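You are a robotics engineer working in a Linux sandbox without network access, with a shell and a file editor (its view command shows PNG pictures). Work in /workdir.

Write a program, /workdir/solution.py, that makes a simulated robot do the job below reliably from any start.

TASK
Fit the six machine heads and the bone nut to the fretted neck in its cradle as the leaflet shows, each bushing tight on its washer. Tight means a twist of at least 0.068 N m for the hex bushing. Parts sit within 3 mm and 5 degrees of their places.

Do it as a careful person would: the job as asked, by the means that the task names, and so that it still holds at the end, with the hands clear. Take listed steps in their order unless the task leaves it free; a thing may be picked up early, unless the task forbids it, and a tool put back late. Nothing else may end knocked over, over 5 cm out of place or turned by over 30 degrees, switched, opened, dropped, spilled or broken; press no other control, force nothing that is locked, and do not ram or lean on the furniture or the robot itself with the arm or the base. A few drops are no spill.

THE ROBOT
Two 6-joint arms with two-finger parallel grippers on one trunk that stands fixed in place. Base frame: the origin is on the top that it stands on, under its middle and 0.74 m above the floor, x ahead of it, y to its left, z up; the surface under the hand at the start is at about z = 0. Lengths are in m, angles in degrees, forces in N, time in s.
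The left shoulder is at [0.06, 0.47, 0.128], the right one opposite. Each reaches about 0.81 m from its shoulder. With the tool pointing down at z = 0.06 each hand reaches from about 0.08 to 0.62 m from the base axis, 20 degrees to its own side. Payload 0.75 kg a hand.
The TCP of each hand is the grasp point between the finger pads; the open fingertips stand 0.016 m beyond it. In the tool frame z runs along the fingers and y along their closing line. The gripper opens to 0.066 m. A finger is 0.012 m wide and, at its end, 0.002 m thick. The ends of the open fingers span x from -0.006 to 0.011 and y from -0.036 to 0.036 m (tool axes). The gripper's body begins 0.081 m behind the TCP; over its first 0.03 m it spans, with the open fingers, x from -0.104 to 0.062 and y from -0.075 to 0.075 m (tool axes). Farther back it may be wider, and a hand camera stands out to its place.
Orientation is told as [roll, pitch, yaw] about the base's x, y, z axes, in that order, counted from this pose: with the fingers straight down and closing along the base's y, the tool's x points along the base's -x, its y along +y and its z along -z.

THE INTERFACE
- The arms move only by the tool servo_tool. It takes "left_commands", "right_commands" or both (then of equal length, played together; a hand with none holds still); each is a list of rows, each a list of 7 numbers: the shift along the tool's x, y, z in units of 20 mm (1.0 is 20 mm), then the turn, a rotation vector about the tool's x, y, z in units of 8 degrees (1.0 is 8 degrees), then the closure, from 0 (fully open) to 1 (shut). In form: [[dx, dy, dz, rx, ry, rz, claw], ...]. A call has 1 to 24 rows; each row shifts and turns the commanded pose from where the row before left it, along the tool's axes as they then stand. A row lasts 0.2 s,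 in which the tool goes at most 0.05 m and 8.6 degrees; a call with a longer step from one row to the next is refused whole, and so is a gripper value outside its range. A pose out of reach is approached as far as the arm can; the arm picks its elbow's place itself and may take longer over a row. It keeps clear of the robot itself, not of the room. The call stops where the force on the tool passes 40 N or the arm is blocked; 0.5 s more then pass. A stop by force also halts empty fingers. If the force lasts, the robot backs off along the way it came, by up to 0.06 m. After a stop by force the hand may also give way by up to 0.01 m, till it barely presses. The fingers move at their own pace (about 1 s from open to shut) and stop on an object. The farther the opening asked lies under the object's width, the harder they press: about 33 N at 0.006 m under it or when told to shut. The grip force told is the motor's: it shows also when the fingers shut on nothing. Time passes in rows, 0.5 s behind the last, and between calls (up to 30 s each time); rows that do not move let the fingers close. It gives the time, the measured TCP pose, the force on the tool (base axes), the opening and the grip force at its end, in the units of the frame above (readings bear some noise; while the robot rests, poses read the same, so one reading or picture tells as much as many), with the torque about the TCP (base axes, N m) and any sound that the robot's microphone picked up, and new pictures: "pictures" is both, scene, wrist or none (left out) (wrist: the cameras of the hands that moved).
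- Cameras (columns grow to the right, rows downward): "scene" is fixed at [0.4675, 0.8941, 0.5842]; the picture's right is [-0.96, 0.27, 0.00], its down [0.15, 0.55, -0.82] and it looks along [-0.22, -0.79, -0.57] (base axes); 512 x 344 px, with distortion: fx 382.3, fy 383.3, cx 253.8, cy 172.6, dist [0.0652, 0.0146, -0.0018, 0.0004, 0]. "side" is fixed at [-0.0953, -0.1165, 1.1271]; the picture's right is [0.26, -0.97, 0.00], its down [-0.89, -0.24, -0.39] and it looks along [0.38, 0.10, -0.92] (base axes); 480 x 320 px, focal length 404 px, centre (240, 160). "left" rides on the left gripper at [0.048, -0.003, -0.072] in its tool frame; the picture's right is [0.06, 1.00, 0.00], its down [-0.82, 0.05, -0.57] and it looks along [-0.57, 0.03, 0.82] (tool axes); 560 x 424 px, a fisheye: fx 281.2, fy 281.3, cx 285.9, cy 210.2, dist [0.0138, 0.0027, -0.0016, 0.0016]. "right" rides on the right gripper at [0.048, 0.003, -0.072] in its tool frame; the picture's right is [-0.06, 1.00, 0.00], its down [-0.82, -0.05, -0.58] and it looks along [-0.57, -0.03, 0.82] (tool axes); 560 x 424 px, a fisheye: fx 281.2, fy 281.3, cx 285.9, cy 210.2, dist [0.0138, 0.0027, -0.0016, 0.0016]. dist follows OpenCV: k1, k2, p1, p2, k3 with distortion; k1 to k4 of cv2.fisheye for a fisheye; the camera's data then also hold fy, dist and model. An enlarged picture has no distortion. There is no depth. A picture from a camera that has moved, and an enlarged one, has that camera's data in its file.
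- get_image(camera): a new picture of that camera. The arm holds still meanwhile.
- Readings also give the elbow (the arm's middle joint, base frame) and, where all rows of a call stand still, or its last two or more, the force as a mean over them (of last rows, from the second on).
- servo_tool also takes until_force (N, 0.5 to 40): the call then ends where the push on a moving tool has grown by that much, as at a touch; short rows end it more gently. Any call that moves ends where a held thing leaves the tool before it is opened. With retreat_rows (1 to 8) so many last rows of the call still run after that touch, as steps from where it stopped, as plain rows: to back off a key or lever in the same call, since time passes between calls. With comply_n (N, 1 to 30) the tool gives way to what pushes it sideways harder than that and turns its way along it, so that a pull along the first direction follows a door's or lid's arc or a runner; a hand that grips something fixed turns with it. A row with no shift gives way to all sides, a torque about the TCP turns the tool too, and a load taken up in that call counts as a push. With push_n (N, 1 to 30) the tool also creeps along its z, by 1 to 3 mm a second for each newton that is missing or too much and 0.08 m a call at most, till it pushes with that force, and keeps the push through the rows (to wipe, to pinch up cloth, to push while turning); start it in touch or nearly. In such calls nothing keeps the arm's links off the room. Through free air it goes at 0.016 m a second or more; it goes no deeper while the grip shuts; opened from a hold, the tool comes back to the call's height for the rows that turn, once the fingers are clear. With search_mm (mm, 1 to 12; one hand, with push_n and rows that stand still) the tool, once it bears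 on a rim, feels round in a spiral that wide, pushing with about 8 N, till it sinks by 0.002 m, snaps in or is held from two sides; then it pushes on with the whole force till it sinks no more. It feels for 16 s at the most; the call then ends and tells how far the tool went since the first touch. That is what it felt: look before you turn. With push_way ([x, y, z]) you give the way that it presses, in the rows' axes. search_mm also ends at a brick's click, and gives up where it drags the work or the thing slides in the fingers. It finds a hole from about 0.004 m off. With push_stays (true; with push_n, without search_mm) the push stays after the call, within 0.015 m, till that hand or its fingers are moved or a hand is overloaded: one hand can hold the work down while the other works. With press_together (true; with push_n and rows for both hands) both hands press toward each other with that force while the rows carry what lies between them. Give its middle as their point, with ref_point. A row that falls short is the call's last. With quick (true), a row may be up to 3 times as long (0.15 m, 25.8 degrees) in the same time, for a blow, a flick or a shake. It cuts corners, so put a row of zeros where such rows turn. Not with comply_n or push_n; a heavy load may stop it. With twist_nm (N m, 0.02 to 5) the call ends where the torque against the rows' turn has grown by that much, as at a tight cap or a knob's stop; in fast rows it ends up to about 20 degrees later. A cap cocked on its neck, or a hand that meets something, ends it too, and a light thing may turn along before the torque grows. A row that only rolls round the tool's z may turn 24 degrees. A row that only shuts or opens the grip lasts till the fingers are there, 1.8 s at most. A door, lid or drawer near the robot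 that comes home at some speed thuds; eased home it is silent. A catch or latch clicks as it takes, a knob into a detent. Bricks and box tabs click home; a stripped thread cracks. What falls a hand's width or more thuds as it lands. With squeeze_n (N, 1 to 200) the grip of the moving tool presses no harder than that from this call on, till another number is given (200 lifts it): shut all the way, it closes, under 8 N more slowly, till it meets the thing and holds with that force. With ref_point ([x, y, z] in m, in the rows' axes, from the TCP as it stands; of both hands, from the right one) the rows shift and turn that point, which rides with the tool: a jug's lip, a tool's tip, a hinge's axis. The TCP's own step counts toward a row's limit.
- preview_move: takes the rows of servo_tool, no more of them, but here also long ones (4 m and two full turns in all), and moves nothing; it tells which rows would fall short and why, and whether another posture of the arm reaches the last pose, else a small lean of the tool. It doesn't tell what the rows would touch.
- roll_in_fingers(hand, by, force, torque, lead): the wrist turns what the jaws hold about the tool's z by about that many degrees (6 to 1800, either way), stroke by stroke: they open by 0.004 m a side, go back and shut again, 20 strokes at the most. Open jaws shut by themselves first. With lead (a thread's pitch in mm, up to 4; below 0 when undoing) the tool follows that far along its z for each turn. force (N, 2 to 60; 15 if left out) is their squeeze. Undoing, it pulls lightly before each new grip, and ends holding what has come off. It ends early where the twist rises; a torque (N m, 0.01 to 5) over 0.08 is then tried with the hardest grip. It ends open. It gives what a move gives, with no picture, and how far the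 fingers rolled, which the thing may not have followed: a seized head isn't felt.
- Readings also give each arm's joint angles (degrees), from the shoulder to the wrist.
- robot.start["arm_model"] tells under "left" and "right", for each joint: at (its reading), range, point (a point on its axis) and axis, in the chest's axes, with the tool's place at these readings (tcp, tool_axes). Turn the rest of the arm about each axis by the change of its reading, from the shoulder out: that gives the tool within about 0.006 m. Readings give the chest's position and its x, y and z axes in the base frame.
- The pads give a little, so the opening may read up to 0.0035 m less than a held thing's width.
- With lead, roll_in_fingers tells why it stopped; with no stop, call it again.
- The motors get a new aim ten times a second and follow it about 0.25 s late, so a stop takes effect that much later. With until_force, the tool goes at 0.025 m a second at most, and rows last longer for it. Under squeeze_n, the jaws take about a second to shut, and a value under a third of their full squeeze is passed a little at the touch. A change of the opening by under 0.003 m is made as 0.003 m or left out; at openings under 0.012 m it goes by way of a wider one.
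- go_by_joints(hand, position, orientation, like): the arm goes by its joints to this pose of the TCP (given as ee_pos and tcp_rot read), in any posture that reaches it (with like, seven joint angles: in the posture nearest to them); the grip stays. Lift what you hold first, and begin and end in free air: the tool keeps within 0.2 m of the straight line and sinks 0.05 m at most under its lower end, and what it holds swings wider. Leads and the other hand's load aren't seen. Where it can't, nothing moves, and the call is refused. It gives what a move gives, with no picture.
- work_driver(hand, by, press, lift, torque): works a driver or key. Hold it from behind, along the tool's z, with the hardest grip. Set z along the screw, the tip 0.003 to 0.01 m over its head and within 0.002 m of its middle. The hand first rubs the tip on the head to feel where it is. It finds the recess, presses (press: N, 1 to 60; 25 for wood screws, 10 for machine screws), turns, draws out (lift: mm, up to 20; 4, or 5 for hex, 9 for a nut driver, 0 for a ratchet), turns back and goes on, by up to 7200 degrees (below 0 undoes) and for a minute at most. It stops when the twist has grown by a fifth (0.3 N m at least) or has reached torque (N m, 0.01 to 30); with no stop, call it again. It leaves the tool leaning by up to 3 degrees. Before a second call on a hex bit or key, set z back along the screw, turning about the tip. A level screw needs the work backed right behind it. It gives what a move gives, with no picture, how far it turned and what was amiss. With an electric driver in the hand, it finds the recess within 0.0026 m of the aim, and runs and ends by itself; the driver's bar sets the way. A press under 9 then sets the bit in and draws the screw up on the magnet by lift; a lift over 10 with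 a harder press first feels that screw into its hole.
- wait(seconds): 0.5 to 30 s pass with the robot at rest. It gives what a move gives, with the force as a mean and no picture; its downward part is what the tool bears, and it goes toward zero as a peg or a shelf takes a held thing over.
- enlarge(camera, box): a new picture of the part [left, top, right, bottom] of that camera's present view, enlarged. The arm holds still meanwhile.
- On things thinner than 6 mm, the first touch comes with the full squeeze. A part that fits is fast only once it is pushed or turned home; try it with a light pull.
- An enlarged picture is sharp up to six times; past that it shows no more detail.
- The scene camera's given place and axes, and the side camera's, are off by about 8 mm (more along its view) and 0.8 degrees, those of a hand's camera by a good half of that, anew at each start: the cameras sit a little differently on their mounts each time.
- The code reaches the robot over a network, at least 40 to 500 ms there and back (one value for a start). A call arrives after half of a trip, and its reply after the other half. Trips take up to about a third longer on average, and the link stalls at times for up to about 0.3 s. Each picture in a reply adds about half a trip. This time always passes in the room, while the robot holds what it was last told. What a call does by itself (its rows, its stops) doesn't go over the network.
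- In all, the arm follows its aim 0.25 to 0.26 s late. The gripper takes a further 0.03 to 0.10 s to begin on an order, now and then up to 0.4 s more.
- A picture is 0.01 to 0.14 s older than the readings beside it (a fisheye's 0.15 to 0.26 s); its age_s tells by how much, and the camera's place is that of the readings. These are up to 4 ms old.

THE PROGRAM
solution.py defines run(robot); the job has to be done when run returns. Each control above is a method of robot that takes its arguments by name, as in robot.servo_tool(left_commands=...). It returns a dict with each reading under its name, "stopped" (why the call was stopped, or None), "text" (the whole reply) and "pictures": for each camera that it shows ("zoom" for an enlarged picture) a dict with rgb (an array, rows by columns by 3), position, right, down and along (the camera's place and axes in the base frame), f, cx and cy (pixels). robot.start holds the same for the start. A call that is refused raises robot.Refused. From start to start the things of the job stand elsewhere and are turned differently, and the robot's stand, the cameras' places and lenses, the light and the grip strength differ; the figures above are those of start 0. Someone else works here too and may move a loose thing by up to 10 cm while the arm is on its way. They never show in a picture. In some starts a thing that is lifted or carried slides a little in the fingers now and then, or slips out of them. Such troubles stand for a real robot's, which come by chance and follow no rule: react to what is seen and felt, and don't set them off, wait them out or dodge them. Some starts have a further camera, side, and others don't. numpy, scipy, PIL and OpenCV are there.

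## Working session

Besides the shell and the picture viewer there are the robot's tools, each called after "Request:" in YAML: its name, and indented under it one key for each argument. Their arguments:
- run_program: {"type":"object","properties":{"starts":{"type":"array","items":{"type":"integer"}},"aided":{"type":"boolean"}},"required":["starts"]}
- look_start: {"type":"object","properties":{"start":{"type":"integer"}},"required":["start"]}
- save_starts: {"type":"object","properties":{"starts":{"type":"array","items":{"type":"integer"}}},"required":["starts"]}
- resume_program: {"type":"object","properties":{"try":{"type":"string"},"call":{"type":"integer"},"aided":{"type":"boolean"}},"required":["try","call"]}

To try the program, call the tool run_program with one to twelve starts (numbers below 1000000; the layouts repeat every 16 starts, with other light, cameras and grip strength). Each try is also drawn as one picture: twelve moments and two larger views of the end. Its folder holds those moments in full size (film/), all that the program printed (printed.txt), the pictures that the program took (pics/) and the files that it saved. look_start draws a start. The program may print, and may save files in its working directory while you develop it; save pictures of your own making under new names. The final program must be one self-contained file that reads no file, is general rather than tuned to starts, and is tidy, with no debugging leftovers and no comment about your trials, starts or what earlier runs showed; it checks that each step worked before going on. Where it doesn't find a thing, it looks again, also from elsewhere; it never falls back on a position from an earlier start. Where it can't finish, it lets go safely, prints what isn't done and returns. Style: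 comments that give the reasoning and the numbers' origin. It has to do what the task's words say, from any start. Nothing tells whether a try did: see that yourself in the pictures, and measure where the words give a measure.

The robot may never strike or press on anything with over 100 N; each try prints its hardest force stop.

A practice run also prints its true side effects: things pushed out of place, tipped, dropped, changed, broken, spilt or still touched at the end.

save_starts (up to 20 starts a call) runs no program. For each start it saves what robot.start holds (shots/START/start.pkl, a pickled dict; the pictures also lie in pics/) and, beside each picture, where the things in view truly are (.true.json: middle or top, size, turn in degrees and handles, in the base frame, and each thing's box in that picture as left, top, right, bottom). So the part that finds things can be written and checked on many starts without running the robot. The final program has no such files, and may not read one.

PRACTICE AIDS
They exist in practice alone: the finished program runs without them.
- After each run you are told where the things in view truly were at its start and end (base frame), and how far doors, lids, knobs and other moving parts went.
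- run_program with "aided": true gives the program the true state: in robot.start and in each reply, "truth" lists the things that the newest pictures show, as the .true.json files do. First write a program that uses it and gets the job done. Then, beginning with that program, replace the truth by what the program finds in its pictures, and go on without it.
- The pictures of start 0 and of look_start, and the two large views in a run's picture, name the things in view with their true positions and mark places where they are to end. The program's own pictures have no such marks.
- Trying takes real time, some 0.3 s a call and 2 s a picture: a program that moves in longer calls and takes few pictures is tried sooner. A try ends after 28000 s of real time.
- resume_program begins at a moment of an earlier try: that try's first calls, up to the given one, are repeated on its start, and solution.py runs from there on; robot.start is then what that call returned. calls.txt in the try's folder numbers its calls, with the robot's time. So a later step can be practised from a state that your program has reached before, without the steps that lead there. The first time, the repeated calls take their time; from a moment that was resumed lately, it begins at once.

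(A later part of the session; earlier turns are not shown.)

```bash
cd /workdir && cat dev/a_base.py dev/b_vision.py
```

```text
import copy
import functools
import itertools

import cv2
import numpy as np
from scipy.optimize import least_squares
from scipy.spatial import ConvexHull
from scipy.spatial.transform import Rotation

# Lengths are in mm and poses are 4 x 4 matrices throughout; only the calls to the robot use metres.
X, Y, Z = np.eye(3)
DOWN = np.diag([-1.0, 1.0, -1.0])  # the tool's axes at roll = pitch = yaw = 0


class Failed(Exception):
    """A step that cannot be done."""


class Mishap(Exception):
    """An attempt that went wrong; the step can be tried again."""


def unit(v):
    return np.asarray(v, float) / np.linalg.norm(v)


def turn(axis, degrees=None):
    """Rotation matrix about an axis, or from a rotation vector in radians."""
    vector = np.asarray(axis, float) if degrees is None else unit(axis) * np.radians(degrees)
    return cv2.Rodrigues(vector)[0]


def turn_vector(rotation):
    return Rotation.from_matrix(rotation).as_rotvec()


def pose(place=(0, 0, 0), rotation=np.eye(3)):
    result = np.eye(4)
    result[:3, :3], result[:3, 3] = rotation, place
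    return result


def inverse(frame):
    return pose(-frame[:3, :3].T @ frame[:3, 3], frame[:3, :3].T)


def apply(frame, points):
    return np.asarray(points, float) @ frame[:3, :3].T + frame[:3, 3]


def shifted(frame, shift):
    return pose(frame[:3, 3] + shift, frame[:3, :3])


def square_up(rotation):
    u, _, v = np.linalg.svd(rotation)
    return u @ v


def between(a, b, part):
    swing = turn_vector(b[:3, :3] @ a[:3, :3].T)
    return pose(a[:3, 3] + part * (b[:3, 3] - a[:3, 3]), turn(swing * part) @ a[:3, :3])


def gap(a, b):
    """Distance and angle (degrees) between two poses."""
    return np.linalg.norm(a[:3, 3] - b[:3, 3]), np.degrees(np.linalg.norm(turn_vector(a[:3, :3] @ b[:3, :3].T)))


def heading(vector):
    return np.degrees(np.arctan2(vector[1], vector[0]))


def wrap(degrees, period=360.0):
    return (degrees + period / 2) % period - period / 2


def tool_axes(yaw, lean=0.0):
    """Fingers down, the camera looking toward the heading yaw; a positive lean swings the fingertips that way."""
    return turn(Z, yaw) @ turn(Y, -lean) @ DOWN


# ---------------------------------------------------------------- pictures and shapes

class View:
    """One picture with its lens, and the camera's pose in the frame that the caller works in."""

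    def __init__(self, picture, frame=None):
        self.rgb = np.asarray(picture["rgb"])
        self.told = pose(1000 * np.asarray(picture["position"]),
                         square_up(np.array([picture["right"], picture["down"], picture["along"]]).T))
        self.frame = self.told if frame is None else frame
        self.focal = np.array([picture["f"], picture.get("fy", picture["f"])])
        self.centre = np.array([picture["cx"], picture["cy"]])
        self.fisheye = picture.get("model") == "fisheye"
        self.dist = np.asarray(picture.get("dist", np.zeros(4)), float)
        self.size = np.array(self.rgb.shape[1::-1])
        self.blurred, self.sloped = {}, {}

    def pixels(self, local):
        """Pixels of points given in the camera's own axes."""
        local = np.asarray(local, float)
        if self.fisheye:
            side = np.hypot(local[..., 0], local[..., 1]) + 1e-9
            angle = np.arctan2(side, local[..., 2])
            flat = local[..., :2] * (angle * np.polyval(np.r_[self.dist[::-1], 1], angle ** 2) / side)[..., None]
        else:
            flat = local[..., :2] / np.maximum(local[..., 2:], 1e-3)
        return flat * self.focal + self.centre

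    def project(self, points):
        return self.pixels(apply(inverse(self.frame), points))

    def rays(self, pixels):
        flat = (np.asarray(pixels, float) - self.centre) / self.focal
        if self.fisheye:
            bent = np.linalg.norm(flat, axis=-1, keepdims=True) + 1e-9
            angle = bent
            for _ in range(4):
                angle = bent / np.polyval(np.r_[self.dist[::-1], 1], angle ** 2)
            local = np.concatenate([flat / bent * np.sin(angle), np.cos(angle)], axis=-1)
        else:
            local = np.concatenate([flat, np.ones_like(flat[..., :1])], axis=-1)
        return local / np.linalg.norm(local, axis=-1, keepdims=True) @ self.frame[:3, :3].T

    def on_level(self, pixels, height):
        rays, eye = self.rays(pixels), self.frame[:3, 3]
        return eye + rays * (height - eye[2]) / np.minimum(rays[..., 2:], -1e-3)

    def holds(self, pixels, margin=0):
        return np.all((pixels >= margin) & (pixels <= self.size - 1 - margin), axis=-1)

    def tones(self, blur):
        """Log colours: an edge then has the same step under any exposure."""
        if blur not in self.blurred:
            self.blurred[blur] = cv2.GaussianBlur(np.log(self.rgb.astype(np.float32) + 25), (0, 0), blur)
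        return self.blurred[blur]

    def slopes(self, blur):
        """The tones' slopes to the right and downward, scaled to the height of the step that makes them."""
        if blur not in self.sloped:
            self.sloped[blur] = [cv2.Sobel(self.tones(blur), cv2.CV_32F, dx, 1 - dx, scale=1.8 * np.hypot(blur, 1) / 8)
                                 for dx in (1, 0)]
        return self.sloped[blur]


def sample(image, pixels):
    pixels = np.asarray(pixels, np.float32)
    flat = pixels.reshape(pixels.shape[0], -1, 2)
    values = cv2.remap(image, flat[..., 0], flat[..., 1], cv2.INTER_LINEAR, borderMode=cv2.BORDER_REPLICATE)
    return values.reshape(pixels.shape[:-1] + image.shape[2:])


def circle(radius, height, at=(0, 0), sides=32):
    angle = np.arange(sides) * 2 * np.pi / sides
    return np.c_[at[0] + radius * np.cos(angle), at[1] + radius * np.sin(angle), np.full(sides, float(height))]


def oblong(half_x, half_y, radius, height, at=(0, 0)):
    """Outline of a rectangle with rounded corners."""
    steps = np.linspace(0, np.pi / 2, 6) if radius else np.zeros(1)
    corners = [np.c_[sx * (half_x - radius) + radius * np.cos(steps + k * np.pi / 2),
                     sy * (half_y - radius) + radius * np.sin(steps + k * np.pi / 2)]
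               for k, (sx, sy) in enumerate([(1, 1), (-1, 1), (-1, -1), (1, -1)])]
    outline = np.vstack(corners) + at
    return np.c_[outline, np.full(len(outline), float(height))]


class Solid:
    """The convex body between two outlines with equally many corners."""

    def __init__(self, low, high):
        self.low, self.high = np.asarray(low, float), np.asarray(high, float)
        self.middle = (self.low.mean(0) + self.high.mean(0)) / 2
        ahead = np.roll(self.low + self.high, -1, 0) - (self.low + self.high)
        normals = [np.cross(ahead, self.high - self.low)]
        normals += [np.cross(ring - ring.mean(0), np.roll(ring, -1, 0) - ring.mean(0)).sum(0)[None]
                    for ring in (self.low, self.high)]
        self.normals = np.vstack(normals)
        self.normals /= np.linalg.norm(self.normals, axis=1, keepdims=True)
        anchors = np.vstack([self.low, self.low[:1], self.high[:1]])
        self.normals *= np.sign(np.sum((anchors - self.middle) * self.normals, axis=1))[:, None]
        self.limits = np.sum(anchors * self.normals, axis=1)

    def moved(self, frame):
        return Solid(apply(frame, self.low), apply(frame, self.high))

    def shrunk(self, by):
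        smaller = copy.copy(self)
        smaller.limits = self.limits - by
        return smaller

    def hides(self, points, eye, grow=-0.03):
        """Which of the lines of sight from the points to the eye pass through the body."""
        room = self.limits + grow - points @ self.normals.T
        rate = (eye - points) @ self.normals.T
        reach = room / np.where(np.abs(rate) < 1e-9, 1e-9, rate)
        enter = np.where(rate <= -1e-9, reach, 0).max(1)
        leave = np.where(rate > -1e-9, reach, 1).min(1)
        return enter < leave

    def clearance(self, points):
        """A lower bound of the points' distance from the body, below 0 inside it."""
        return (points @ self.normals.T - self.limits).max(-1)

    def upright_edges(self, eye):
        """The edges between the outlines that show: sharp ones and those on the silhouette."""
        sides, facing = self.normals[:-2], self.normals[:-2] @ eye > self.limits[:-2]
        sharp = np.sum(sides * np.roll(sides, 1, 0), axis=1) < np.cos(np.radians(28))
        chosen = sharp | (facing != np.roll(facing, 1))
        return np.stack([self.low[chosen], self.high[chosen]], axis=1)


def segments(line, closed=True):
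    line = np.asarray(line, float)
    pairs = np.stack([line, np.roll(line, -1, 0)], axis=1)
    return pairs if closed else pairs[:-1]


class Shape:
    """What a part shows of itself: solids, which also hide what is behind them, and lines on their surface.

    Blocks only hide. A line may have a facing: it then shows only to an eye on that side.
    """

    def __init__(self, solids=(), lines=(), facings=(), blocks=()):
        self.solids, self.lines, self.facings, self.blocks = list(solids), list(lines), list(facings), list(blocks)

    def draw(self, pairs, facing=(0, 0, 0)):
        pairs = np.asarray(pairs, float).reshape(-1, 2, 3)
        self.lines.append(pairs)
        self.facings.append(np.broadcast_to(np.asarray(facing, float), (len(pairs), 3)))
        return self

    def stack(self, outlines, drawn=None):
        """Adds the solids between successive outlines; drawn tells which outlines are edges (all, if left out)."""
        self.solids += [Solid(a, b) for a, b in zip(outlines, outlines[1:])]
        for k in range(len(outlines)) if drawn is None else drawn:
            self.draw(segments(outlines[k]))
        return self

    def hollow(self, outlines, skip=None):
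        """Adds the outlines of a recess, from the rim down: each shows where the wall above it faces the eye."""
        for k, ring in enumerate(outlines):
            pairs = segments(ring)
            facing = np.zeros((len(pairs), 3))
            if k:
                facing = np.cross(pairs[:, 1] - pairs[:, 0], ring - outlines[k - 1])
                facing *= np.sign(np.sum(facing[:, :2] * (ring.mean(0) - pairs.mean(1))[:, :2], axis=1))[:, None]
            keep = np.ones(len(pairs), bool) if skip is None else ~skip(pairs)
            self.draw(pairs[keep], facing[keep])
        return self

    def moved(self, frame):
        return Shape([s.moved(frame) for s in self.solids], [apply(frame, line) for line in self.lines],
                     [facing @ frame[:3, :3].T for facing in self.facings], [s.moved(frame) for s in self.blocks])

    def __add__(self, other):
        return Shape(self.solids + other.solids, self.lines + other.lines, self.facings + other.facings,
                     self.blocks + other.blocks)

    def bodies(self):
        return self.solids + self.blocks

    def corners(self):
        return np.vstack([line.reshape(-1, 3) for line in self.lines])

    def edges(self, eye, step):
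        """Points about step apart on the edges that the eye sees, and the edges' directions there."""
        pairs = np.vstack(self.lines)
        pairs = pairs[np.sum(np.vstack(self.facings) * (eye - pairs[:, 0]), axis=1) >= 0]
        pairs = np.vstack([pairs] + [solid.upright_edges(eye) for solid in self.solids])
        along = pairs[:, 1] - pairs[:, 0]
        length = np.linalg.norm(along, axis=1) + 1e-9
        ends = np.cumsum(length)
        marks = np.arange(step / 2, ends[-1], step)
        index = np.searchsorted(ends, marks)
        points = pairs[index, 1] - along[index] * ((ends[index] - marks) / length[index])[:, None]
        seen = np.ones(len(points), bool)
        for solid in self.bodies():
            seen[seen] = ~solid.hides(points[seen], eye)
        return points[seen], (along / length[:, None])[index[seen]]


# ---------------------------------------------------------------- fitting a shape's edges to pictures

EDGE_STEP = 0.035  # the least step in log colour that counts as an edge; the grain makes about 0.01


class Trace:
    """The visible edge points of a shape in one view, and the edges of the picture found across them."""

    def __init__(self, view, shape, frame, screens, spacing=7.0):
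        self.view = view
        eye = view.frame[:3, 3]
        local_eye = apply(inverse(frame), eye)
        self.scale = view.focal[0] / np.linalg.norm(local_eye - shape.corners().mean(0))  # pixels a mm
        points, along = shape.edges(local_eye, spacing / self.scale)
        world = apply(frame, points)
        keep = view.holds(view.project(world), 4) & (apply(inverse(view.frame), world)[:, 2] > 20)
        for solid in screens:
            keep[keep] = ~solid.hides(world[keep], eye, grow=0.4)
        points, along, world = points[keep], along[keep], world[keep]
        self.pixels = view.project(world)
        tangent = view.project(apply(frame, points + 0.05 * along)) - self.pixels
        length = np.linalg.norm(tangent, axis=1)
        keep = length > 0.01 * self.scale  # an edge seen end on tells nothing
        self.points, self.pixels = points[keep], self.pixels[keep]
        self.tangent = tangent[keep] / length[keep, None]
        self.normal = self.tangent[:, ::-1] * [1, -1]

    def search(self, reach):
        """Keeps the offsets and strengths of the four best edges within reach pixels across each point."""
        stride = max(0.5, reach / 16)
        blur = float(np.clip(round(stride * 2) / 2, 1.0, 3.0))
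        offsets = np.arange(-18, 19) * stride
        spots = (self.pixels[:, None, None] + offsets[None, :, None, None] * self.normal[:, None, None]
                 + np.array([-2.5, 0, 2.5])[None, None, :, None] * self.tangent[:, None, None])
        profile = sample(self.view.tones(blur), spots).mean(2)
        slope = np.linalg.norm(profile[:, 2:] - profile[:, :-2], axis=2) / (2 * stride) * 1.8 * np.hypot(blur, 1)
        before, here, after = slope[:, :-2], slope[:, 1:-1], slope[:, 2:]
        peak = np.where((here >= before) & (here > after), here, 0)
        place = offsets[2:-2] + stride * np.clip((after - before) / (4 * here - 2 * before - 2 * after + 1e-9), -1, 1)
        best = np.argsort(-np.minimum(peak, 0.25) * np.exp(-(place / reach) ** 2) - 0.01 * peak, axis=1)[:, :4]
        self.offsets, self.strength = np.take_along_axis(place, best, 1), np.take_along_axis(peak, best, 1)

    def misses(self, frame, width):
        """Each point's distance in pixels from the edges within about width of it, and how much that counts.

        Chamfers make parallel edges, so all near ones pull at first; as width shrinks, the nearest is left.
        """
        moved = np.sum((self.view.project(apply(frame, self.points)) - self.pixels) * self.normal, axis=1)
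        miss = moved[:, None] - self.offsets
        pull = np.clip((self.strength - 0.5 * EDGE_STEP) / (4 * EDGE_STEP), 0, 1) * np.exp(-0.5 * (miss / width) ** 2)
        total = pull.sum(1) + 1e-9
        return np.sum(pull * miss, axis=1) / total, total / (total + 0.25)

    def rates(self, frame, pivot):
        """How the points' distances change with a shift of the part and a turn about the pivot."""
        world = apply(frame, self.points)
        here = self.view.project(world)
        shift = np.stack([np.sum((self.view.project(world + 0.01 * axis) - here) * self.normal, axis=1) / 0.01
                          for axis in (X, Y, Z)], axis=1)
        return np.c_[shift, np.cross(world - pivot, shift)]

    def best_shift(self, reach, steps=22):
        """The shift in the picture, up to reach pixels, that lays most points on edges, and their share."""
        stride = max(1.5, reach / steps)
        line = np.arange(-reach, reach + stride / 2, stride)
        shifts = np.stack(np.meshgrid(line, line), axis=-1).reshape(-1, 2)
        some = slice(None, None, max(1, len(self.pixels) // 160))
        spots = self.pixels[some, None] + shifts[None]
        across = [sample(slope, spots) for slope in self.view.slopes(float(np.clip(round(stride), 1.0, 4.0)))]
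        normal, tangent = self.normal[some, None], self.tangent[some, None]
        square = np.linalg.norm(across[0] * normal[..., :1] + across[1] * normal[..., 1:], axis=2)
        askew = np.linalg.norm(across[0] * tangent[..., :1] + across[1] * tangent[..., 1:], axis=2)
        score = (np.tanh(np.maximum(square - askew, 0) / (3 * EDGE_STEP)) * self.view.holds(spots)).mean(0)
        best = np.argmax(score * (1 - 0.15 * np.sum(shifts ** 2, axis=1) / reach ** 2))
        return shifts[best], score[best]


class Fit:
    """A pose, and the share of the shape's edge points that lie on edges of the pictures there."""

    def __init__(self, frame, share=0.0, count=0, spread=None):
        self.frame, self.share, self.count = frame, share, count
        self.support = count * (share - 0.6)  # by chance up to 0.6 of them do; this ranks poses that show more edges or fewer
        self.spread = np.eye(6) * 1e4 if spread is None else spread  # covariance of shift and turn


def fit(views, shape, guess, slack, screens=None, hunt=0.0, reach=1.5, start=None):
    """The pose of a shape that lays its edges on those of the pictures.

    slack: how far the guess may be off, as three mm and three degrees along the work axes.
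    screens: for each view, the solids that may hide the shape. hunt, reach: mm of the coarse and the fine search.
    """
    screens = screens or [[] for _ in views]
    middle = shape.corners().mean(0)
    firmness = np.diag(1 / np.r_[slack[:3], np.radians(slack[3:])] ** 2)
    frame = guess if start is None else start
    if hunt:
        trace = Trace(views[0], shape, frame, screens[0])
        if len(trace.points) < 12:
            return Fit(frame)
        shift, _ = trace.best_shift(hunt * trace.scale)
        eye, spot = views[0].frame[:3, 3], trace.pixels.mean(0)
        frame = shifted(frame, (views[0].rays(spot + shift) - views[0].rays(spot))
                        * np.linalg.norm(apply(frame, trace.points.mean(0)) - eye))
    for stage in (1.0, 0.6, 0.35, 0.2, 0.1, 0.0):
        traces = [Trace(view, shape, frame, screen) for view, screen in zip(views, screens)]
        traces = [trace for trace in traces if len(trace.points) >= 6]
        if not traces:
            return Fit(frame)
        widths = [max(1.1, 0.6 * stage * reach * trace.scale) for trace in traces]
        for trace, width in zip(traces, widths):
            trace.search(max(6.0, 3 * width))
        for _ in range(5):
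            pivot = apply(frame, middle)
            off = np.r_[pivot - apply(guess, middle), turn_vector(frame[:3, :3] @ guess[:3, :3].T)]
            matrix, pull, near = firmness.copy(), firmness @ off, []
            for trace, width in zip(traces, widths):
                miss, weight = trace.misses(frame, width)
                near.append(weight / 0.8)
                # Neighbouring points err together, so each counts as if it were 1.4 widths unsure.
                weight = weight / (1.4 * width) ** 2
                rates = trace.rates(frame, pivot)
                matrix += rates.T @ (rates * weight[:, None])
                pull += rates.T @ (miss * weight)
            step = -1.3 * np.linalg.solve(matrix, pull)
            swing = turn(step[3:])
            frame = pose(pivot + step[:3] + swing @ (frame[:3, 3] - pivot), swing @ frame[:3, :3])
    near = np.concatenate(near)
    return Fit(frame, near.mean(), len(near), np.linalg.inv(matrix))


def best_fit(view, shape, guess, slack, screens, hunt, others=()):
    """The fit from a guess or, where that is poor, a clearly better one from a narrower or wider search or another guess."""
    found = fit([view], shape, guess, slack, [screens])
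    if found.share < 0.85:
        fits = [fit([view], shape, guess, slack, [screens], reach=0.4)]
        fits += [fit([view], shape, frame, slack, [screens], hunt=hunt) for frame in (guess, *others)]
        best = max(fits, key=lambda one: one.support)
        return best if best.support > found.support + 0.04 * found.count else found
    return found
```

```bash
cd /workdir && cat dev/c_arm.py dev/d_parts.py
```

```text
# ---------------------------------------------------------------- the arms

OPEN = 66.0  # the gripper's widest opening
ELBOW_LEAD = np.degrees(np.arctan2(60, 300))  # the elbow stands 60 mm ahead of the upper arm's 300 mm line
# The joints' ranges with some degrees to spare. The wrist only bends down, and keeps off its straight, singular pose.
# So does the elbow, whose friction would read as over 40 N there; folded past 152 degrees, it takes the hand into the arm's foot.
LOWEST = np.array([-170.0, -95, 26, -130, 14, -168])
HIGHEST = np.array([170.0, 66, 152, 130, 122, 168])
STALL = 5.5  # friction holds the shoulder back by up to 4 mm more than its slack; beyond this, something is in the way
STILL = np.zeros(6)


class Arm:
    """One arm. Its joints are waist, shoulder, elbow, forearm roll, wrist bend and tool roll, in degrees."""

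    def __init__(self, robot, side):
        self.robot, self.side = robot, side
        model = robot.start["arm_model"][side]
        points = 1000 * np.array(model["point"])
        self.shoulder = points[1] + 1000 * np.array(robot.start["chest position"])
        self.upper, self.fore, self.hand = (np.linalg.norm(a - b) for a, b in (
            (points[3], points[1]), (points[5], points[3]), (1000 * np.array(model["tcp"]), points[5])))
        self.offsets = np.zeros(6)  # true joint angles less the read ones
        self.other = None  # the other arm, which creeps by some mm while this one works
        self.note(robot.start)
        self.lens = View(robot.start["pictures"][side])
        self.eye = inverse(self.read) @ self.lens.told  # the camera in the tool's frame
        self.aim = self.joints.copy()  # where the command is believed to stand
        self.sides = np.zeros(6)  # the way that each joint went last
        self.claw = max(0.0, 1 - self.opening / OPEN)

    def note(self, reply):
        self.reply = reply
        axes = Rotation.from_euler("xyz", reply[self.side + "_tcp_rot"], degrees=True).as_matrix() @ DOWN
        self.read = pose(1000 * np.array(reply[self.side + "_ee_pos"]), axes)
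        self.joints = self.angles(self.read)
        self.opening = 1000 * reply[self.side + "_grip_width"]
        self.force = np.array(reply[self.side + "_ft_force"])

    def links(self, joints):
        """The tool's pose, and each joint's axis and a point on it."""
        waist = turn(Z, joints[0])
        elbow = self.shoulder + self.upper * waist @ turn(Y, joints[1] + ELBOW_LEAD)[:, 2]
        forearm = waist @ turn(Y, joints[1] + joints[2])
        wrist = elbow + self.fore * forearm[:, 2]
        rolled = forearm @ turn(Z, joints[3])
        tool = rolled @ turn(Y, joints[4]) @ turn(Z, joints[5])
        axes = np.array([Z, waist[:, 1], waist[:, 1], forearm[:, 2], rolled[:, 1], tool[:, 2]])
        return pose(wrist + self.hand * tool[:, 2], tool), axes, np.array([self.shoulder] * 2 + [elbow] + [wrist] * 3)

    def forward(self, joints):
        return self.links(joints)[0]

    def rates(self, joints, point):
        """The shift of a point of the hand and the hand's turn (radians) for one degree of each joint."""
        _, axes, points = self.links(joints)
        return np.radians(np.vstack([np.cross(axes, point - points).T, axes.T]))

    def angles(self, tool):
        """The joints for a pose of the tool; beyond its reach the elbow comes out straight, below its range."""
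        wrist = tool[:3, 3] - self.hand * tool[:3, 2] - self.shoulder
        waist = heading(wrist)
        bend = np.arccos(np.clip((wrist @ wrist - self.upper ** 2 - self.fore ** 2) / (2 * self.upper * self.fore), -1, 1))
        upper = np.arctan2(np.hypot(*wrist[:2]), wrist[2]) - np.arctan2(self.fore * np.sin(bend), self.upper + self.fore * np.cos(bend))
        rest = (turn(Z, waist) @ turn(Y, np.degrees(upper + bend))).T @ tool[:3, :3]
        elbow = np.degrees(bend) + ELBOW_LEAD if bend > 0 else 0.0
        return np.array([waist, np.degrees(upper) - ELBOW_LEAD, elbow, heading(rest[:2, 2]),
                         np.degrees(np.arccos(np.clip(rest[2, 2], -1, 1))), heading([-rest[2, 0], rest[2, 1]])])

    def slack(self, joints):
        """How many degrees friction makes each joint trail its command (measured); the shoulder's grows with its load."""
        reach = np.linalg.norm((self.forward(joints)[:3, 3] - self.shoulder)[:2])
        return np.array([0.15, np.interp(reach, (200, 380), (0.5, 0.8)), 0.43, 0.24, 0.29, 0.12])

    @property
    def tool(self):
        return self.forward(self.joints + self.offsets)

    def joints_for(self, tool):
        return self.angles(tool) - self.offsets

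    def reaches(self, tool):
        joints = self.joints_for(tool)
        return bool(np.all((joints >= LOWEST) & (joints <= HIGHEST)))

    def drawn_in(self, tool):
        """The pose itself or, where the arm cannot stretch that far, the nearest one toward the shoulder."""
        inward = unit((self.shoulder - tool[:3, 3]) * [1, 1, 0])
        for distance in range(0, 200, 2):
            if np.all((self.joints_for(shifted(tool, inward * distance)) - [LOWEST, HIGHEST])[[0, 1, 1], [2, 1, 4]] * [-1, 1, 1] < 1):
                return shifted(tool, inward * distance)
        return tool

    def call(self, rows, **options):
        """Plays rows of six numbers with the present claw, and tells why they stopped, if they did."""
        commands = {self.side + "_commands": [[*map(float, row), self.claw] for row in rows]}
        try:
            self.note(self.robot.servo_tool(**commands, **options))
            self.other.note(self.reply)
            stop = self.reply["stopped"]
        except self.robot.Refused as refusal:
            stop = "refused: %s" % refusal
        if stop or "push_n" in options:
            self.aim, self.sides = self.joints.copy(), np.zeros(6)
        return stop

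    def send(self, path, rest=0, **options):
        """Leads the command through a list of joint angles, a row each, and then rests for some rows."""
        frames = [self.forward(joints) for joints in [self.aim, *path]]
        steps = [inverse(a) @ b for a, b in zip(frames, frames[1:])]
        rows = [np.r_[step[:3, 3] / 20, np.degrees(turn_vector(step[:3, :3])) / 8] for step in steps] + [STILL] * rest
        for first in range(0, len(rows), 24):
            stop = self.call(rows[first:first + 24], **options)
            if stop:
                return stop
        self.aim = np.array([self.aim, *path][-1])
        return None

    def follow(self, tools, step=45.0, **options):
        """Moves the joints through poses of the tool in rows of step mm at most, leading each joint by its slack."""
        before, last, path, aim = self.joints, self.joints, [], self.aim
        for goal in (self.joints_for(self.drawn_in(tool)) for tool in tools):
            self.sides = np.where(np.abs(goal - last) > 0.15, np.sign(goal - last), self.sides)
            lead = goal + self.slack(goal) * self.sides
            count = 1
            while True:
                part = np.linspace(aim, lead, count + 1)
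                frames = [self.forward(joints) for joints in part]
                excess = max(np.max(np.divide(gap(a, b), (step, 8.3))) for a, b in zip(frames, frames[1:]))
                if excess <= 1:
                    break
                count = max(count + 1, int(count * excess))
            path += list(part[1:])
            last, aim = goal, lead
        stop = self.send(path, **options)
        if not stop:
            # Rows are relative, so errors in the belief would add up; but a joint that ran trails by just its slack.
            slack = self.slack(self.joints)
            lead = np.clip(self.aim - self.joints, -slack - 0.2, slack + 0.2)  # and no joint by much more
            self.aim = self.joints + np.where(np.abs(self.joints - before) > 2, slack * self.sides, lead)
        return stop

    def steer(self, point, goal, wide):
        """The turns of the first three joints that take a point of the hand to a goal, and the shoulder's mm a degree.

        The waist and the elbow are left alone where the shoulder would swing the point past the goal within wide mm.
        """
        here = apply(self.tool, point)
        rates = self.rates(self.joints + self.offsets, here)[:3, :3]
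        lever, change = np.linalg.norm(rates[:, 1]), np.linalg.solve(rates, goal - here)
        change[np.abs(change) * np.linalg.norm(np.cross(rates.T, rates[:, 1] / lever), axis=1) <= wide] = 0
        change[1] = (goal - here - rates @ change) @ rates[:, 1] / lever ** 2
        return change, lever

    def nudge(self, change):
        """Turns the first three joints a little.

        A joint that is left at the edge of its slack slips on by chance, so all but the shoulder end in the middle of it.
        """
        change, slack = np.r_[np.clip(change, -2, 2), 0, 0, 0], 0.8 * self.slack(self.joints)
        rest = np.array([0, np.sign(change[1]) or self.sides[1], 0, 0, 0, 0])
        sides = np.where(change, np.sign(change), rest)
        lead, self.sides = self.aim + change + slack * (sides - self.sides), rest
        return self.send([lead] if np.all(sides == rest) else [lead, lead, lead + slack * (rest - sides)])

    def settle(self, point, goal, wide, high, over=0.0, tries=8):
        """Brings a point of the hand within wide and high mm of the goal, or of the place over mm before it on the
        shoulder's arc. Each try lands about 0.5 mm off, by chance. It gives up where something bars the way down."""
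        lead = 0.0
        for attempt in range(tries):
            ease, height = 1 + 0.08 * attempt, apply(self.tool, point)[2]
            change, lever = self.steer(point, goal, wide * ease)
            change[1] -= over / lever
            change[1] *= abs(change[1]) * lever > high * ease
            if not change.any() or lead > STALL:
                return None
            stop = self.nudge(0.8 * change)
            if stop:
                return stop
            lead = max(0.0, lead + 0.8 * change[1] * lever - height + apply(self.tool, point)[2]) * (change[1] >= 0)

    def roll(self, degrees, **options):
        """Turns the last joint alone, clockwise as the hand sees it; such a row may turn 24 degrees."""
        count = 1 + int(abs(degrees) / 24)
        self.aim[5] += degrees
        return self.call([[0, 0, 0, 0, 0, degrees / count / 8]] * count, **options)

    def twist(self):
        """The torque in N m with which the hand turns something clockwise."""
        return -np.dot(self.reply[self.side + "_ft_torque"], self.read[:3, 2])

    def push(self, force, drag=(0, 0, 0)):
        """Presses straight down for a moment, and then drags what it presses on by a shift."""
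        rows = [STILL] * 4 + [np.r_[np.dot(drag, self.tool[:3, :3]) / 20 / 4, 0, 0, 0]] * 4 * bool(np.any(drag))
        return self.call(rows, push_n=force, push_way=(-self.tool[2, :3]).tolist())

    def over(self, tool, point, height):
        """The pose with a point of the hand that much higher and the wrist's joints the same."""
        joints, goal = self.angles(tool), apply(tool, point) + Z * height
        for _ in range(3):
            here = apply(self.forward(joints), point)
            joints[:3] += np.linalg.solve(self.rates(joints, here)[:3, :3], goal - here)
        return self.forward(joints)

    def set_opening(self, width, squeeze=200):
        self.claw = float(np.clip(1 - width / OPEN, 0, 1))
        self.call([STILL], squeeze_n=squeeze)

    def screens(self):
        """The fingers, as far as they stand in the camera's way."""
        return [solid.moved(self.tool) for solid in finger_solids(self.opening, 85)]

    def sights(self, point):
        """Whether a point shows in this hand's picture as it stands."""
        self.lens.frame = self.tool @ self.eye
        return bool(self.lens.holds(self.lens.project(point), 10))

    def look(self, point=None, radius=None):
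        """The whole picture of this hand's camera, or an enlarged one of the ball about a point."""
        self.lens.frame = self.tool @ self.eye
        if point is None:
            return View(self.robot.get_image(camera=self.side)["pictures"][self.side], self.lens.frame)
        half = np.clip(radius / np.linalg.norm(point - self.lens.frame[:3, 3]) * self.lens.focal[0], 30, 150)
        middle = np.clip(self.lens.project(point), half, self.lens.size - half)
        box = [int(corner) for corner in np.r_[middle - half, middle + half]]
        return View(self.robot.enlarge(camera=self.side, box=box)["pictures"]["zoom"], self.lens.frame)

    def viewpoint(self, point, distance, yaw, lean=0.0, off=15.0):
        """The tool's pose in which the camera sees the point from that far, off degrees ahead of the fingers' way."""
        axes = tool_axes(yaw, lean)
        return pose(point - axes @ (distance * turn(Y, -off)[:, 2] + self.eye[:3, 3]), axes)


# ---------------------------------------------------------------- the shapes, as measured in close-up pictures

TIP = 16.0  # the fingertips stand this far beyond the TCP
PAD = 3.75  # and their middle this far along the tool's x
NEST_TOP = 27.0
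POSTS = [np.array([x, y, 0.0]) for y in (-40, 0, 40) for x in (-20, 20)]  # about the middle of the nest and of the holes


def finger_solids(opening, length):
    """The last mm of the fingers: 10 by 1.5 mm at the tip, wider and thicker farther up."""
    def outline(side, up):
        xs = (PAD - 5 - 0.361 * up, PAD + 5 + 0.19 * up)
        ys = (side * (opening / 2 - 0.12 + 0.106 * up), side * (opening / 2 + 1.37 + 0.476 * up))
        return [[xs[i], ys[k], TIP - up] for i, k in ((0, 0), (1, 0), (1, 1), (0, 1))]
    return [Solid(outline(side, 0), outline(side, length)) for side in (-1, 1)]


def finger_shape(opening):
    solids = finger_solids(opening, 30)
    return Shape(solids).draw([segments(solid.low) for solid in solids])


def block_points(xs, ys, zs, step):
    lines = [np.linspace(low, high, 2 + int((high - low) / step)) for low, high in (xs, ys, zs)]
    points = np.stack(np.meshgrid(*lines), axis=-1).reshape(-1, 3)
    return points[((points == points.min(0)) | (points == points.max(0))).any(1)]


# The rail, the camera, the gripper's motor and the wrist, each with 5 mm to spare.
HAND_BODY = np.vstack([block_points(*spans, 18) for spans in (
    ((-38, 38), (-80, 80), (-103, -68)), ((33, 67), (-20, 20), (-105, -64)), ((-109, -35), (-31, 31), (-140, -90)),
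    ((-40, 40), (-40, 40), (-250, -140)))])


@functools.lru_cache(None)
def hand_points(opening):
    """Points all over the hand at a whole number of mm of opening, closer together toward the fingertips."""
    points = [HAND_BODY]
    for up in (0.01, 2, 4, 7, 10, 14, 19, 25, 32, 40, 50, 61, 72):
        for finger in finger_solids(opening, up):
            low, high = finger.high.min(0), finger.high.max(0) + X * up / 7  # the fingers bulge toward the camera
            points.append(block_points(*zip(low, high), 5 + up / 8))
    return np.unique(np.vstack(points), axis=0)


def head_shape():
    """Origin under the post; the button points along x."""
    shape = Shape().stack([oblong(11, 10, 3.2, 0), oblong(11, 10, 3.2, 9.75), oblong(9.8, 8.8, 2, 11)])
    post = [(4.7, 11), (4.7, 14.3), (3, 16.5), (3, 32.9), (2.25, 35), (3, 37), (3, 38.6), (2, 40)]
    shape.stack([circle(radius, height) for radius, height in post], drawn=[0, 7])
    shape.stack([oblong(7, 9, 5.2, 2.9, (30, -4)), oblong(7, 9, 5.2, 7, (30, -4)), oblong(6, 8, 4.2, 8, (30, -4))])
    stem = [circle(1.75, x, (-4, 5), 16)[:, [2, 0, 1]] for x in (11, 23)]
    return shape.stack(stem, drawn=[])


def bushing_shape():
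    """Origin under the hex, which is 10 mm across its flats; the thread points along -z."""
    shape = Shape().stack([circle(5.77, 0, sides=6), circle(5.77, 4.5, sides=6)])
    shape.stack([circle(3.45, -8.45), circle(3.75, -8.15), circle(3.75, 0)], drawn=[0])
    return shape.draw(segments(circle(3.05, 4.5)))


def washer_shape():
    """Origin in the middle of its underside."""
    shape = Shape(blocks=[Solid(circle(7.4, 0), circle(7.1, 0.7))])
    return shape.draw([segments(circle(radius, height)) for radius, height in ((7.5, 0.3), (6.58, 1.5), (4.96, 1.5), (4.23, 0.77))])


def nest_shape():
    """Origin in the middle of the nest's top, y toward the near end of the cradle."""
    shape = Shape().draw(segments(oblong(39, 66.1, 3.3, 0)))
    foot = segments(oblong(39, 66.1, 3.3, -13))
    shape.draw(foot, np.cross(foot[:, 1] - foot[:, 0], Z))
    for x, y, _ in POSTS:
        side = np.sign(x)
        groove = y - 4 * side

        def in_groove(pairs):
            return (np.abs(pairs[:, :, 1].mean(1) - groove) < 5) & (side * pairs[:, :, 0].mean(1) > 28)
        shape.hollow([oblong(11.7, 10.75, 2.7, height, (x, y)) for height in (-0.3, -5.4)], in_groove)
        shape.draw([[[31.7 * side, groove + d, -0.4], [39 * side, groove + d, -0.4]] for d in (-3.73, 3.73)])
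    return shape.draw(segments([[-51.7, -200, -13.2], [-51.7, 86.8, -13.2], [51.7, 86.8, -13.2], [51.7, -200, -13.2]], False))


def ends_of(rows, height):
    """The outline of a body that is symmetric about y, from (half width, y) pairs."""
    return np.array([[x, y, height] for x, y in rows] + [[-x, y, height] for x, y in rows[::-1] if x], float)


def box(half_x, ys, zs):
    return Solid(*(ends_of([(half_x, y) for y in ys], z) for z in zs))


HEADSTOCK = [(22, -84), (26.9, -72), (35.3, -60), (36.3, 63.2), (22, 74.2), (0, 81)]
HEADSTOCK_TOP, FRETBOARD_TOP = 14.0, 28.15
SLOT = np.array([0, -98.9, 24.1])  # the middle of the nut slot's floor; the slot is 5.67 mm wide
HEEL = -572.0


def neck_half_width(y):
    return np.interp(y, [HEEL, SLOT[1]], [28, 20.65])


def neck_shape():
    """Origin on the back, amid the six holes; y points to the headstock's tip."""
    top = ends_of(HEADSTOCK, HEADSTOCK_TOP)
    shape = Shape(blocks=[Solid(ends_of(HEADSTOCK[2:], 0), ends_of(HEADSTOCK[2:], HEADSTOCK_TOP - 0.1))])
    shape.draw(segments(top, False)).draw([segments(circle(5.05, HEADSTOCK_TOP, post)) for post in POSTS])
    for near, far in ((-89.85, -96.07), (-101.74, -150)):
        rows = [(neck_half_width(y), y) for y in (far, near)]
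        shape.blocks.append(Solid(ends_of(rows, 22.5), ends_of(rows, FRETBOARD_TOP - 0.1)))
        shape.draw(segments(ends_of(rows, FRETBOARD_TOP), far > -100))
    return shape


def fretboard_shape(near, far):
    """The fretboard's edges and frets between two places along the neck; the scale is 648 mm."""
    shape = Shape().draw([[[side * neck_half_width(y), y, FRETBOARD_TOP] for y in (near, far)] for side in (-1, 1)])
    for y in -101.74 - 648 * (1 - 2 ** (-np.arange(1, 22) / 12)):
        if far < y < near:
            shape.draw([[[side * (neck_half_width(y) - 1), y + d, FRETBOARD_TOP + 0.3] for side in (-1, 1)] for d in (-1.08, 1.08)])
    return shape


def nut_shape():
    """Origin in the middle of its underside, x along it; six string slots cross its top."""
    shape = Shape().stack([oblong(21, 2.49, 0.64, 0.3), oblong(21, 2.49, 0.64, 9.4)])
    return shape.draw([[[x + d, y, 9.95] for y in (-2.3, 2.3)] for x in np.arange(-17.5, 18, 7) for d in (-0.45, 0.45)], Z)


PEGS = [np.array([-19.85, y, 17.0]) for y in np.arange(-85, 86, 34)]  # where the washers rest on the strip


def strip_shape():
    return Shape().stack([oblong(38, 105, 1, 0), oblong(38, 105, 1, 8.06)])


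def leaflet_shape():
    """Origin under the left end of its lower edge; it leans back along x."""
    return Shape().draw(segments([[0, -424, 4], [0, 0, 4], [147, 0, 266], [147, -424, 266]]))
```

```bash
cd /workdir && cat dev/e_calib.py dev/f_find.py
```

```text
# ---------------------------------------------------------------- finding the cameras' and the joints' errors

def find_eye(arm):
    """The camera sits some mm off its told place; the open fingers in its picture tell where it is."""
    for hunt in (9, 14):
        arm.set_opening(OPEN)
        view = arm.look(apply(arm.tool, [PAD, 0, TIP - 5]), 52)
        view.frame = arm.eye
        fingers = fit([view], finger_shape(arm.opening), pose(), (5, 5, 5, 0.6, 0.6, 0.6), hunt=hunt, reach=4)
        if fingers.share > 0.75:
            arm.eye = arm.first_eye = inverse(fingers.frame) @ arm.eye
            return
        arm.follow([shifted(arm.tool, [-20, 0, 20])])
    raise Failed("the %s camera does not show the fingers" % arm.side)


def find_offsets(arms, sightings):
    """Sets the joint offsets and camera mounts that make all sightings of the nest agree, and returns the nest's pose.

    A sighting is an arm, its joints as read and the nest's pose in its camera's frame. The nest is level, 27 mm high.
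    """
    tips = pose([0, 0, TIP])

    def unpack(values):
        nest, own = pose([*values[:2], NEST_TOP], turn(Z, values[2])), dict(zip(arms, values[3:].reshape(-1, 12)))
        eyes = {arm: tips @ pose(own[arm][6:9], turn(np.radians(own[arm][9:]))) @ inverse(tips) @ arm.first_eye for arm in arms}
        return nest, {arm: own[arm][:6] for arm in arms}, eyes

    def misses(values):
        nest, offsets, eyes = unpack(values)
        seen = [arm.forward(joints + offsets[arm]) @ eyes[arm] @ sighted for arm, joints, sighted in sightings]
        apart = [np.r_[(frame[:3, 3] - nest[:3, 3]) / 0.5, turn_vector(frame[:3, :3] @ nest[:3, :3].T) / np.radians(0.2)]
                 for frame in seen]
        # The offsets come to about 3 degrees; the fingers gave the camera's place to 0.3 mm and 0.3 degrees.
        return np.concatenate(apart + [values[3:] / np.tile(np.repeat([3, 0.3], 6), len(arms))])

    arm, joints, sighted = sightings[0]
    first = arm.forward(joints) @ arm.first_eye @ sighted
    values = least_squares(misses, np.r_[first[:2, 3], heading(first[:3, 0]), np.zeros(12 * len(arms))]).x
    nest, offsets, eyes = unpack(least_squares(misses, values, loss="soft_l1", f_scale=2).x)
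    for arm in arms:
        arm.offsets, arm.eye = offsets[arm], eyes[arm]
    return nest


# ---------------------------------------------------------------- finding things on the table

CELL = 2.0
CORNER = np.array([-120.0, -680.0])
GRID = np.stack(np.meshgrid(np.arange(CORNER[0], 880, CELL), np.arange(CORNER[1], 720, CELL)), axis=-1)

# Hues are brightness, warmth and greenness in log colours, counted from the bare table; these are as the cameras show them.
HUE_MIX = np.array([[1 / 3, 1, -0.5], [1 / 3, 0, 1], [1 / 3, -1, -0.5]], np.float32)
BARE, MAPLE, ROSEWOOD, WALNUT = (0, 0, 0), (0.33, 0.3, 0.04), (-0.55, 0.44, -0.1), (-0.3, 0.53, -0.03)
GREEN, STEEL = (-0.25, -0.19, 0.26), (0.3, 0.1, 0)

# The large things as seen from above: outlines and their hues, painted in this order.
PAINTS = {
    "nest": [(oblong(62, 100, 0, 0), BARE), (oblong(52, 93, 0, 0, (0, -7)), MAPLE), (oblong(39, 66, 0, 0), GREEN)],
    "neck": [(oblong(48, 125, 0, 0, (0, -30)), BARE), (ends_of(HEADSTOCK, 0), MAPLE), (oblong(21, 33, 0, 0, (0, -122)), ROSEWOOD)],
    "strip": [(oblong(50, 117, 0, 0), BARE), (oblong(38, 105, 0, 0), WALNUT)] + [(circle(7, 0, peg), STEEL) for peg in PEGS],
}


def on_table(places, height):
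    return np.concatenate([places, np.full(places.shape[:-1] + (1,), float(height))], axis=-1)


def hues(view):
    """A whole picture's hues, and where it shows something other than the black robot."""
    tones = view.tones(0.7) @ HUE_MIX
    pixels = view.project(on_table(GRID[280:600:4, 90:400:4], 0).reshape(-1, 3))  # x 60 to 680, y -120 to 520
    seen = sample(tones, pixels[view.holds(pixels)][None])[0]
    seen = seen[seen[:, 0] > np.percentile(seen[:, 0], 90) - 0.9]
    apart = (seen[:, None] - seen[None, ::20]) * [0.4, 1, 1]
    alike = np.linalg.norm(apart, axis=2) < 0.1
    tones = tones - np.median(seen[alike[:, np.argmax(alike.sum(0))]], axis=0)  # the commonest tone is the table's
    black = (tones[..., 0] < -0.45) & (tones[..., 1] < 0.25) & (tones[..., 2] < 0.08)
    black = cv2.morphologyEx(black.astype(np.uint8), cv2.MORPH_OPEN, np.ones((7, 7)))
    return tones, cv2.dilate(black, np.ones((9, 9))) == 0


class Overview:
    """The table from above in cells of 4 mm, each from the nearest picture that shows it."""

    def __init__(self, views):
        self.points = on_table(GRID[::2, ::2], 10)
        self.hues = np.zeros(self.points.shape, np.float32)
        nearest = np.full(self.points.shape[:2], 600.0)
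        for view in views:
            tones, clear = hues(view)
            pixels, distance = view.project(self.points), np.linalg.norm(self.points - view.frame[:3, 3], axis=2)
            better = view.holds(pixels, 3) & (sample(clear.astype(np.float32), pixels) > 0.99) & (distance < nearest)
            self.hues[better], nearest[better] = sample(tones, pixels)[better], distance[better]
        self.power = np.sum(self.hues ** 2, axis=2) + np.float32(0.1) * (nearest == 600)  # unseen is not the same as bare

    def match(self, paint, yaws):
        """The correlation of a painted pattern where it fits best, and its pose there."""
        half = int(np.linalg.norm(paint[0][0], axis=1).max() / (2 * CELL)) + 1
        best = (-1.0, None)
        for yaw in yaws:
            pattern = np.zeros((2 * half + 1, 2 * half + 1, 4), np.float32)
            for outline, hue in paint:
                corners = ((outline @ turn(Z, yaw).T)[:, :2] / (2 * CELL) + half) * 16
                cv2.fillPoly(pattern, [corners.astype(np.int32)], (*hue, 1), shift=4)
            alike = sum(cv2.filter2D(self.hues[..., k], -1, pattern[..., k]) for k in range(3))
            own = np.sum(pattern[..., :3] ** 2)
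            score = alike / np.sqrt(own * np.maximum(cv2.filter2D(self.power, -1, pattern[..., 3]), 0.3 * own))
            cell = np.unravel_index(np.argmax(score), score.shape)
            if score[cell] > best[0]:
                best = score[cell], pose(self.points[cell] * [1, 1, 0], turn(Z, yaw))
        return best

    def paper_corner(self, relief):
        """The near left corner of the wide white area that is none of the known things; the wall lies farther back."""
        white = (self.hues[..., 0] > 0.17) & (self.hues[..., 1] < 0.25) & (relief.under(self.points) == 0)
        wide = cv2.morphologyEx(white.astype(np.uint8), cv2.MORPH_OPEN, np.ones((5, 9))) > 0
        wide &= self.points[..., 0] > self.points[relief.under(self.points) > 0][:, 0].mean()
        points = self.points[wide]
        return (1.0, pose(points[np.argmax(points @ [-5, 1, 0])] * [1, 1, 0])) if len(points) else (0.0, pose())


MARK_HEIGHT = 6.0  # a resting part shows its colour about this far over what it rests on


def spots(view, ground, near=None):
    """The small white, brass and steel spots: their colours and places, the largest first.

    A spot needs bare table about it, unless it lies within 120 mm of the place near which something has fallen.
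    """
    tones, clear = hues(view)
    bare = (np.abs(tones - [-0.05, 0, 0]) < [0.25, 0.1, 0.07]).all(2).astype(np.float32)
    excess = tones - (cv2.medianBlur(np.clip(128 + 100 * tones, 0, 255).astype(np.uint8), 41) - 128.0) / 100
    white = ((excess[..., 0] > 0.11) | (excess[..., 1] < -0.15) & (tones[..., 0] > 0.2)) & (tones[..., 1] < 0.27)
    brass = (excess[..., 1] > 0.3) & (tones[..., 2] > 0.08)
    steel = cv2.morphologyEx((excess[..., 0] > 0.07).astype(np.uint8), cv2.MORPH_CLOSE, np.ones((9, 9))) > 0  # fills a thin ring
    found = []
    for colour, marked, least, most in (("white", white, 60, 900), ("brass", brass, 35, 900), ("steel", steel, 90, 400)):
        marked = cv2.morphologyEx((marked & clear).astype(np.uint8), cv2.MORPH_OPEN, np.ones((3, 3)))
        _, _, stats, middles = cv2.connectedComponentsWithStats(marked)
        for count, pixel in zip(stats[1:, cv2.CC_STAT_AREA], middles[1:]):
            line = np.array([view.on_level(pixel, height + MARK_HEIGHT) for height in range(70, -1, -1)])
            point = line[np.argmax(line[:, 2] - MARK_HEIGHT < ground.under(line) + 0.5)]
            distance = np.linalg.norm(point - view.frame[:3, 3])
            area = count * (distance / view.focal[0]) ** 2
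            if least < area < most and distance < 480 and view.holds(pixel, 12):
                ring = view.project(circle(16 if colour == "white" else 11, point[2], point))[None]
                likely = sample(bare, ring).mean() > 0.55 or near is not None and np.linalg.norm((point - near)[:2]) < 120
                if likely and sample(clear.astype(np.float32), ring).min() > 0.5:
                    found.append((area, colour, point))
    return [spot[1:] for spot in sorted(found, key=lambda spot: -spot[0])]


class Grip:
    """A way to take a part: hold is the tool's pose in the part's frame, with the spot bite mm up the pads."""

    def __init__(self, spot, closing, approach, bite, width, cost):
        axes = np.array([np.cross(closing, approach), closing, approach]).T
        self.hold = pose(spot - axes @ [PAD, 0, TIP - bite], axes)
        self.spot, self.bite, self.gape, self.cost = np.array(spot, float), bite, width + 8, cost


def rests_on(faces, balance, margin):
    """The poses of a convex body on those faces that lie under its centre of mass with a margin, the lowest first."""
    rests = {}
    for *normal, offset in faces:
        height = -(np.dot(normal, balance) + offset)
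        level = Rotation.align_vectors([-Z], [normal])[0].as_matrix()
        foot = circle(margin * height, 0.001 - height, sides=8) @ level + balance
        if (foot @ faces[:, :3].T + faces[:, 3]).max() < 0:
            rests.setdefault((round(height, 1), round(normal[2], 1)), pose([0, 0, -offset], level))  # like faces count once
    return [rests[key] for key in sorted(rests)]


class Kind:
    """A kind of small part. Its marks are the points that show as spots of its colour."""

    def __init__(self, name, count, shape, colour, marks, balance, grips):
        self.name, self.count, self.shape, self.colour, self.marks = name, count, shape, colour, marks
        self.fitting, self.grips = grips, list(grips)  # it is only fitted in the grips given here; more are added to move it
        self.radius = np.linalg.norm(shape.corners() - marks[0], axis=1).max()
        hull = ConvexHull(np.vstack([shape.corners()] + [ring for s in shape.solids for ring in (s.low, s.high)]))
        self.hull = hull.points[hull.vertices]
        # It is only put down in a firm rest, but may be found in any; the centre of mass is only estimated.
        self.rests, self.any_rests = rests_on(hull.equations, balance, 0.13), rests_on(hull.equations, balance, 0.03)


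def around(step):
    return [turn(Z, angle)[:, 0] for angle in range(0, 360, step)]


def low_grips(rest, spot, closing, width, cost):
    """Leaning grips on a part in one of its rests, each raised till the fingertips' lower corner clears the table by 1.3 mm."""
    for lean in (0, 20, 30, 37, 42, 47, 52, -20, -30, -37, -42, -47, -52):
        point = apply(rest, spot)
        point[2] = max(point[2], 1.3 + 5 * abs(np.sin(np.radians(lean))) + 3 * np.cos(np.radians(lean)))
        yield Grip(apply(inverse(rest), point), closing @ rest[:3, :3], turn(closing, lean) @ -Z @ rest[:3, :3], 3, width, cost + abs(lean) / 60)


def post_grips(*leans):
    """A head is taken by its post, which leaves the housing free for the pocket; it tips easily, so the fingers come wide open."""
    return [Grip((0, 0, 27), closing, turn(closing, lean) @ -Z, 8, 18, abs(lean) / 30 + 0.5 * max(0, -closing[1]))
            for closing in around(15) for lean in leans]


HEAD = Kind("machine head", 6, head_shape(), "white", [(30, -4, 7), (0, 0, 10)], (6, -0.8, 7.8), post_grips(0, -15, 15, -30))
HEAD.grips += post_grips(30, -42, 42, -52, 52, -70, 70, -90, 90)  # these reach farther, but hide the housing from the camera
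# One that has fallen over is turned up in a leaning grip from the post's end.
HEAD.grips += [grip for rest in HEAD.any_rests[1:] for side in (-1, 1)
               for grip in low_grips(rest, (0, 0, 20), side * unit(np.cross(Z, rest[:3, 2])), 18, 2) if grip.hold[2, 2] < -0.1]
# A bushing is taken by its hex, as deep as the table lets the fingertips go.
BUSHING = Kind("bushing", 6, bushing_shape(), "brass", [(0, 0, -1)], (0, 0, -0.4), [
    Grip((0, 0, 2.25), closing, turn(closing, lean) @ -Z, bite, 11, (3 - bite) / 2 + (lean < 0))
    for closing in around(30) for lean in (0, 20, 35, 42, 50, 70, 85, 100, 115, 135, 180, -20, -35, -42, -50, -70, -85, -100, -115, -135)
    for bite in (3, 2, 1)])
# Where it lies too far out for that, it is first brought closer in a grip from end to end or askew.
BUSHING.grips += [grip for closing in around(10) for along in [abs(closing @ BUSHING.rests[0][:3, 2])] if along > 0.15
                  for grip in low_grips(BUSHING.rests[0], (0, 0, 0.5 - 2 * along), closing, 13.5, 2.5 + 4 * along * (1 - along))]
# One that stands on its hex is laid down by its thread.
BUSHING.grips += [Grip((0, 0, -6.3), closing, turn(closing, lean) @ Z, 3, 11, 3) for closing in around(30) for lean in (-54, -46, 46, 54)]
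# The nut is taken by its faces, above the 4 mm that sink into the slot; one that has fallen over is turned up by its ends.
NUT = Kind("nut", 1, nut_shape(), "white", [(0, 0, 7)], (0, 0, 4.9), [
    Grip((0, 0, 8.5), side * Y, turn(Y, lean) @ -Z, 2.3 - abs(lean) / 12, 5, abs(lean) / 20) for side in (-1, 1) for lean in range(-30, 31, 10)])
NUT.grips += [grip for rest in NUT.rests for angle, width in ((0, 42), (90, 10), (180, 42), (270, 10))
              for grip in low_grips(rest, (0, 0, 5), turn(Z, angle) @ rest[:3, 0], width, 2)]
# A washer is taken by its rim. Off its peg there is no room under it, so the fingertips stop over it and feel their way down.
WASHER = Kind("washer", 6, washer_shape(), "steel", [(0, 0, 1)], (0, 0, 0.7), [
    Grip((0, 0, 0.5), closing, turn(closing, lean) @ -Z, bite, 15, abs(lean) / 15 + 6 * (bite < 0))
    for closing in around(15) for lean, bite in ((0, 2.5), (-12, 2.5), (12, 2.5), (-24, 2.5), (24, 2.5), (0, -2))])
RESTING = (4, 4, 2, 1.5, 1.5, 8)  # how far the guess of a resting part's pose may be off


def identify(view, kind, mark, point, screens):
    """The best fit of a part that rests on a level surface with a mark at a point, or on the line of sight to that."""
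    pixel, tries = view.project(point), []
    for rest in kind.any_rests:
        for yaw in np.arange(0, 360, 8):
            frame = pose(Z * (point[2] - MARK_HEIGHT), turn(Z, yaw)) @ rest
            level = apply(frame, mark)[2]
            frame = shifted(frame, view.on_level(pixel, level) - apply(frame, mark))
            trace = Trace(view, kind.shape, frame, screens)
            if len(trace.points) > 15:
                shift, score = trace.best_shift(3.5 * trace.scale, 5)
                tries.append((score * len(trace.points) ** 0.3, shifted(frame, view.on_level(pixel + shift, level) - view.on_level(pixel, level))))
    fits = [fit([view], kind.shape, frame, RESTING, [screens], reach=2) for _, frame in sorted(tries, key=lambda t: -t[0])[:5]]
    return max(fits, key=lambda found: found.support, default=Fit(pose()))
```

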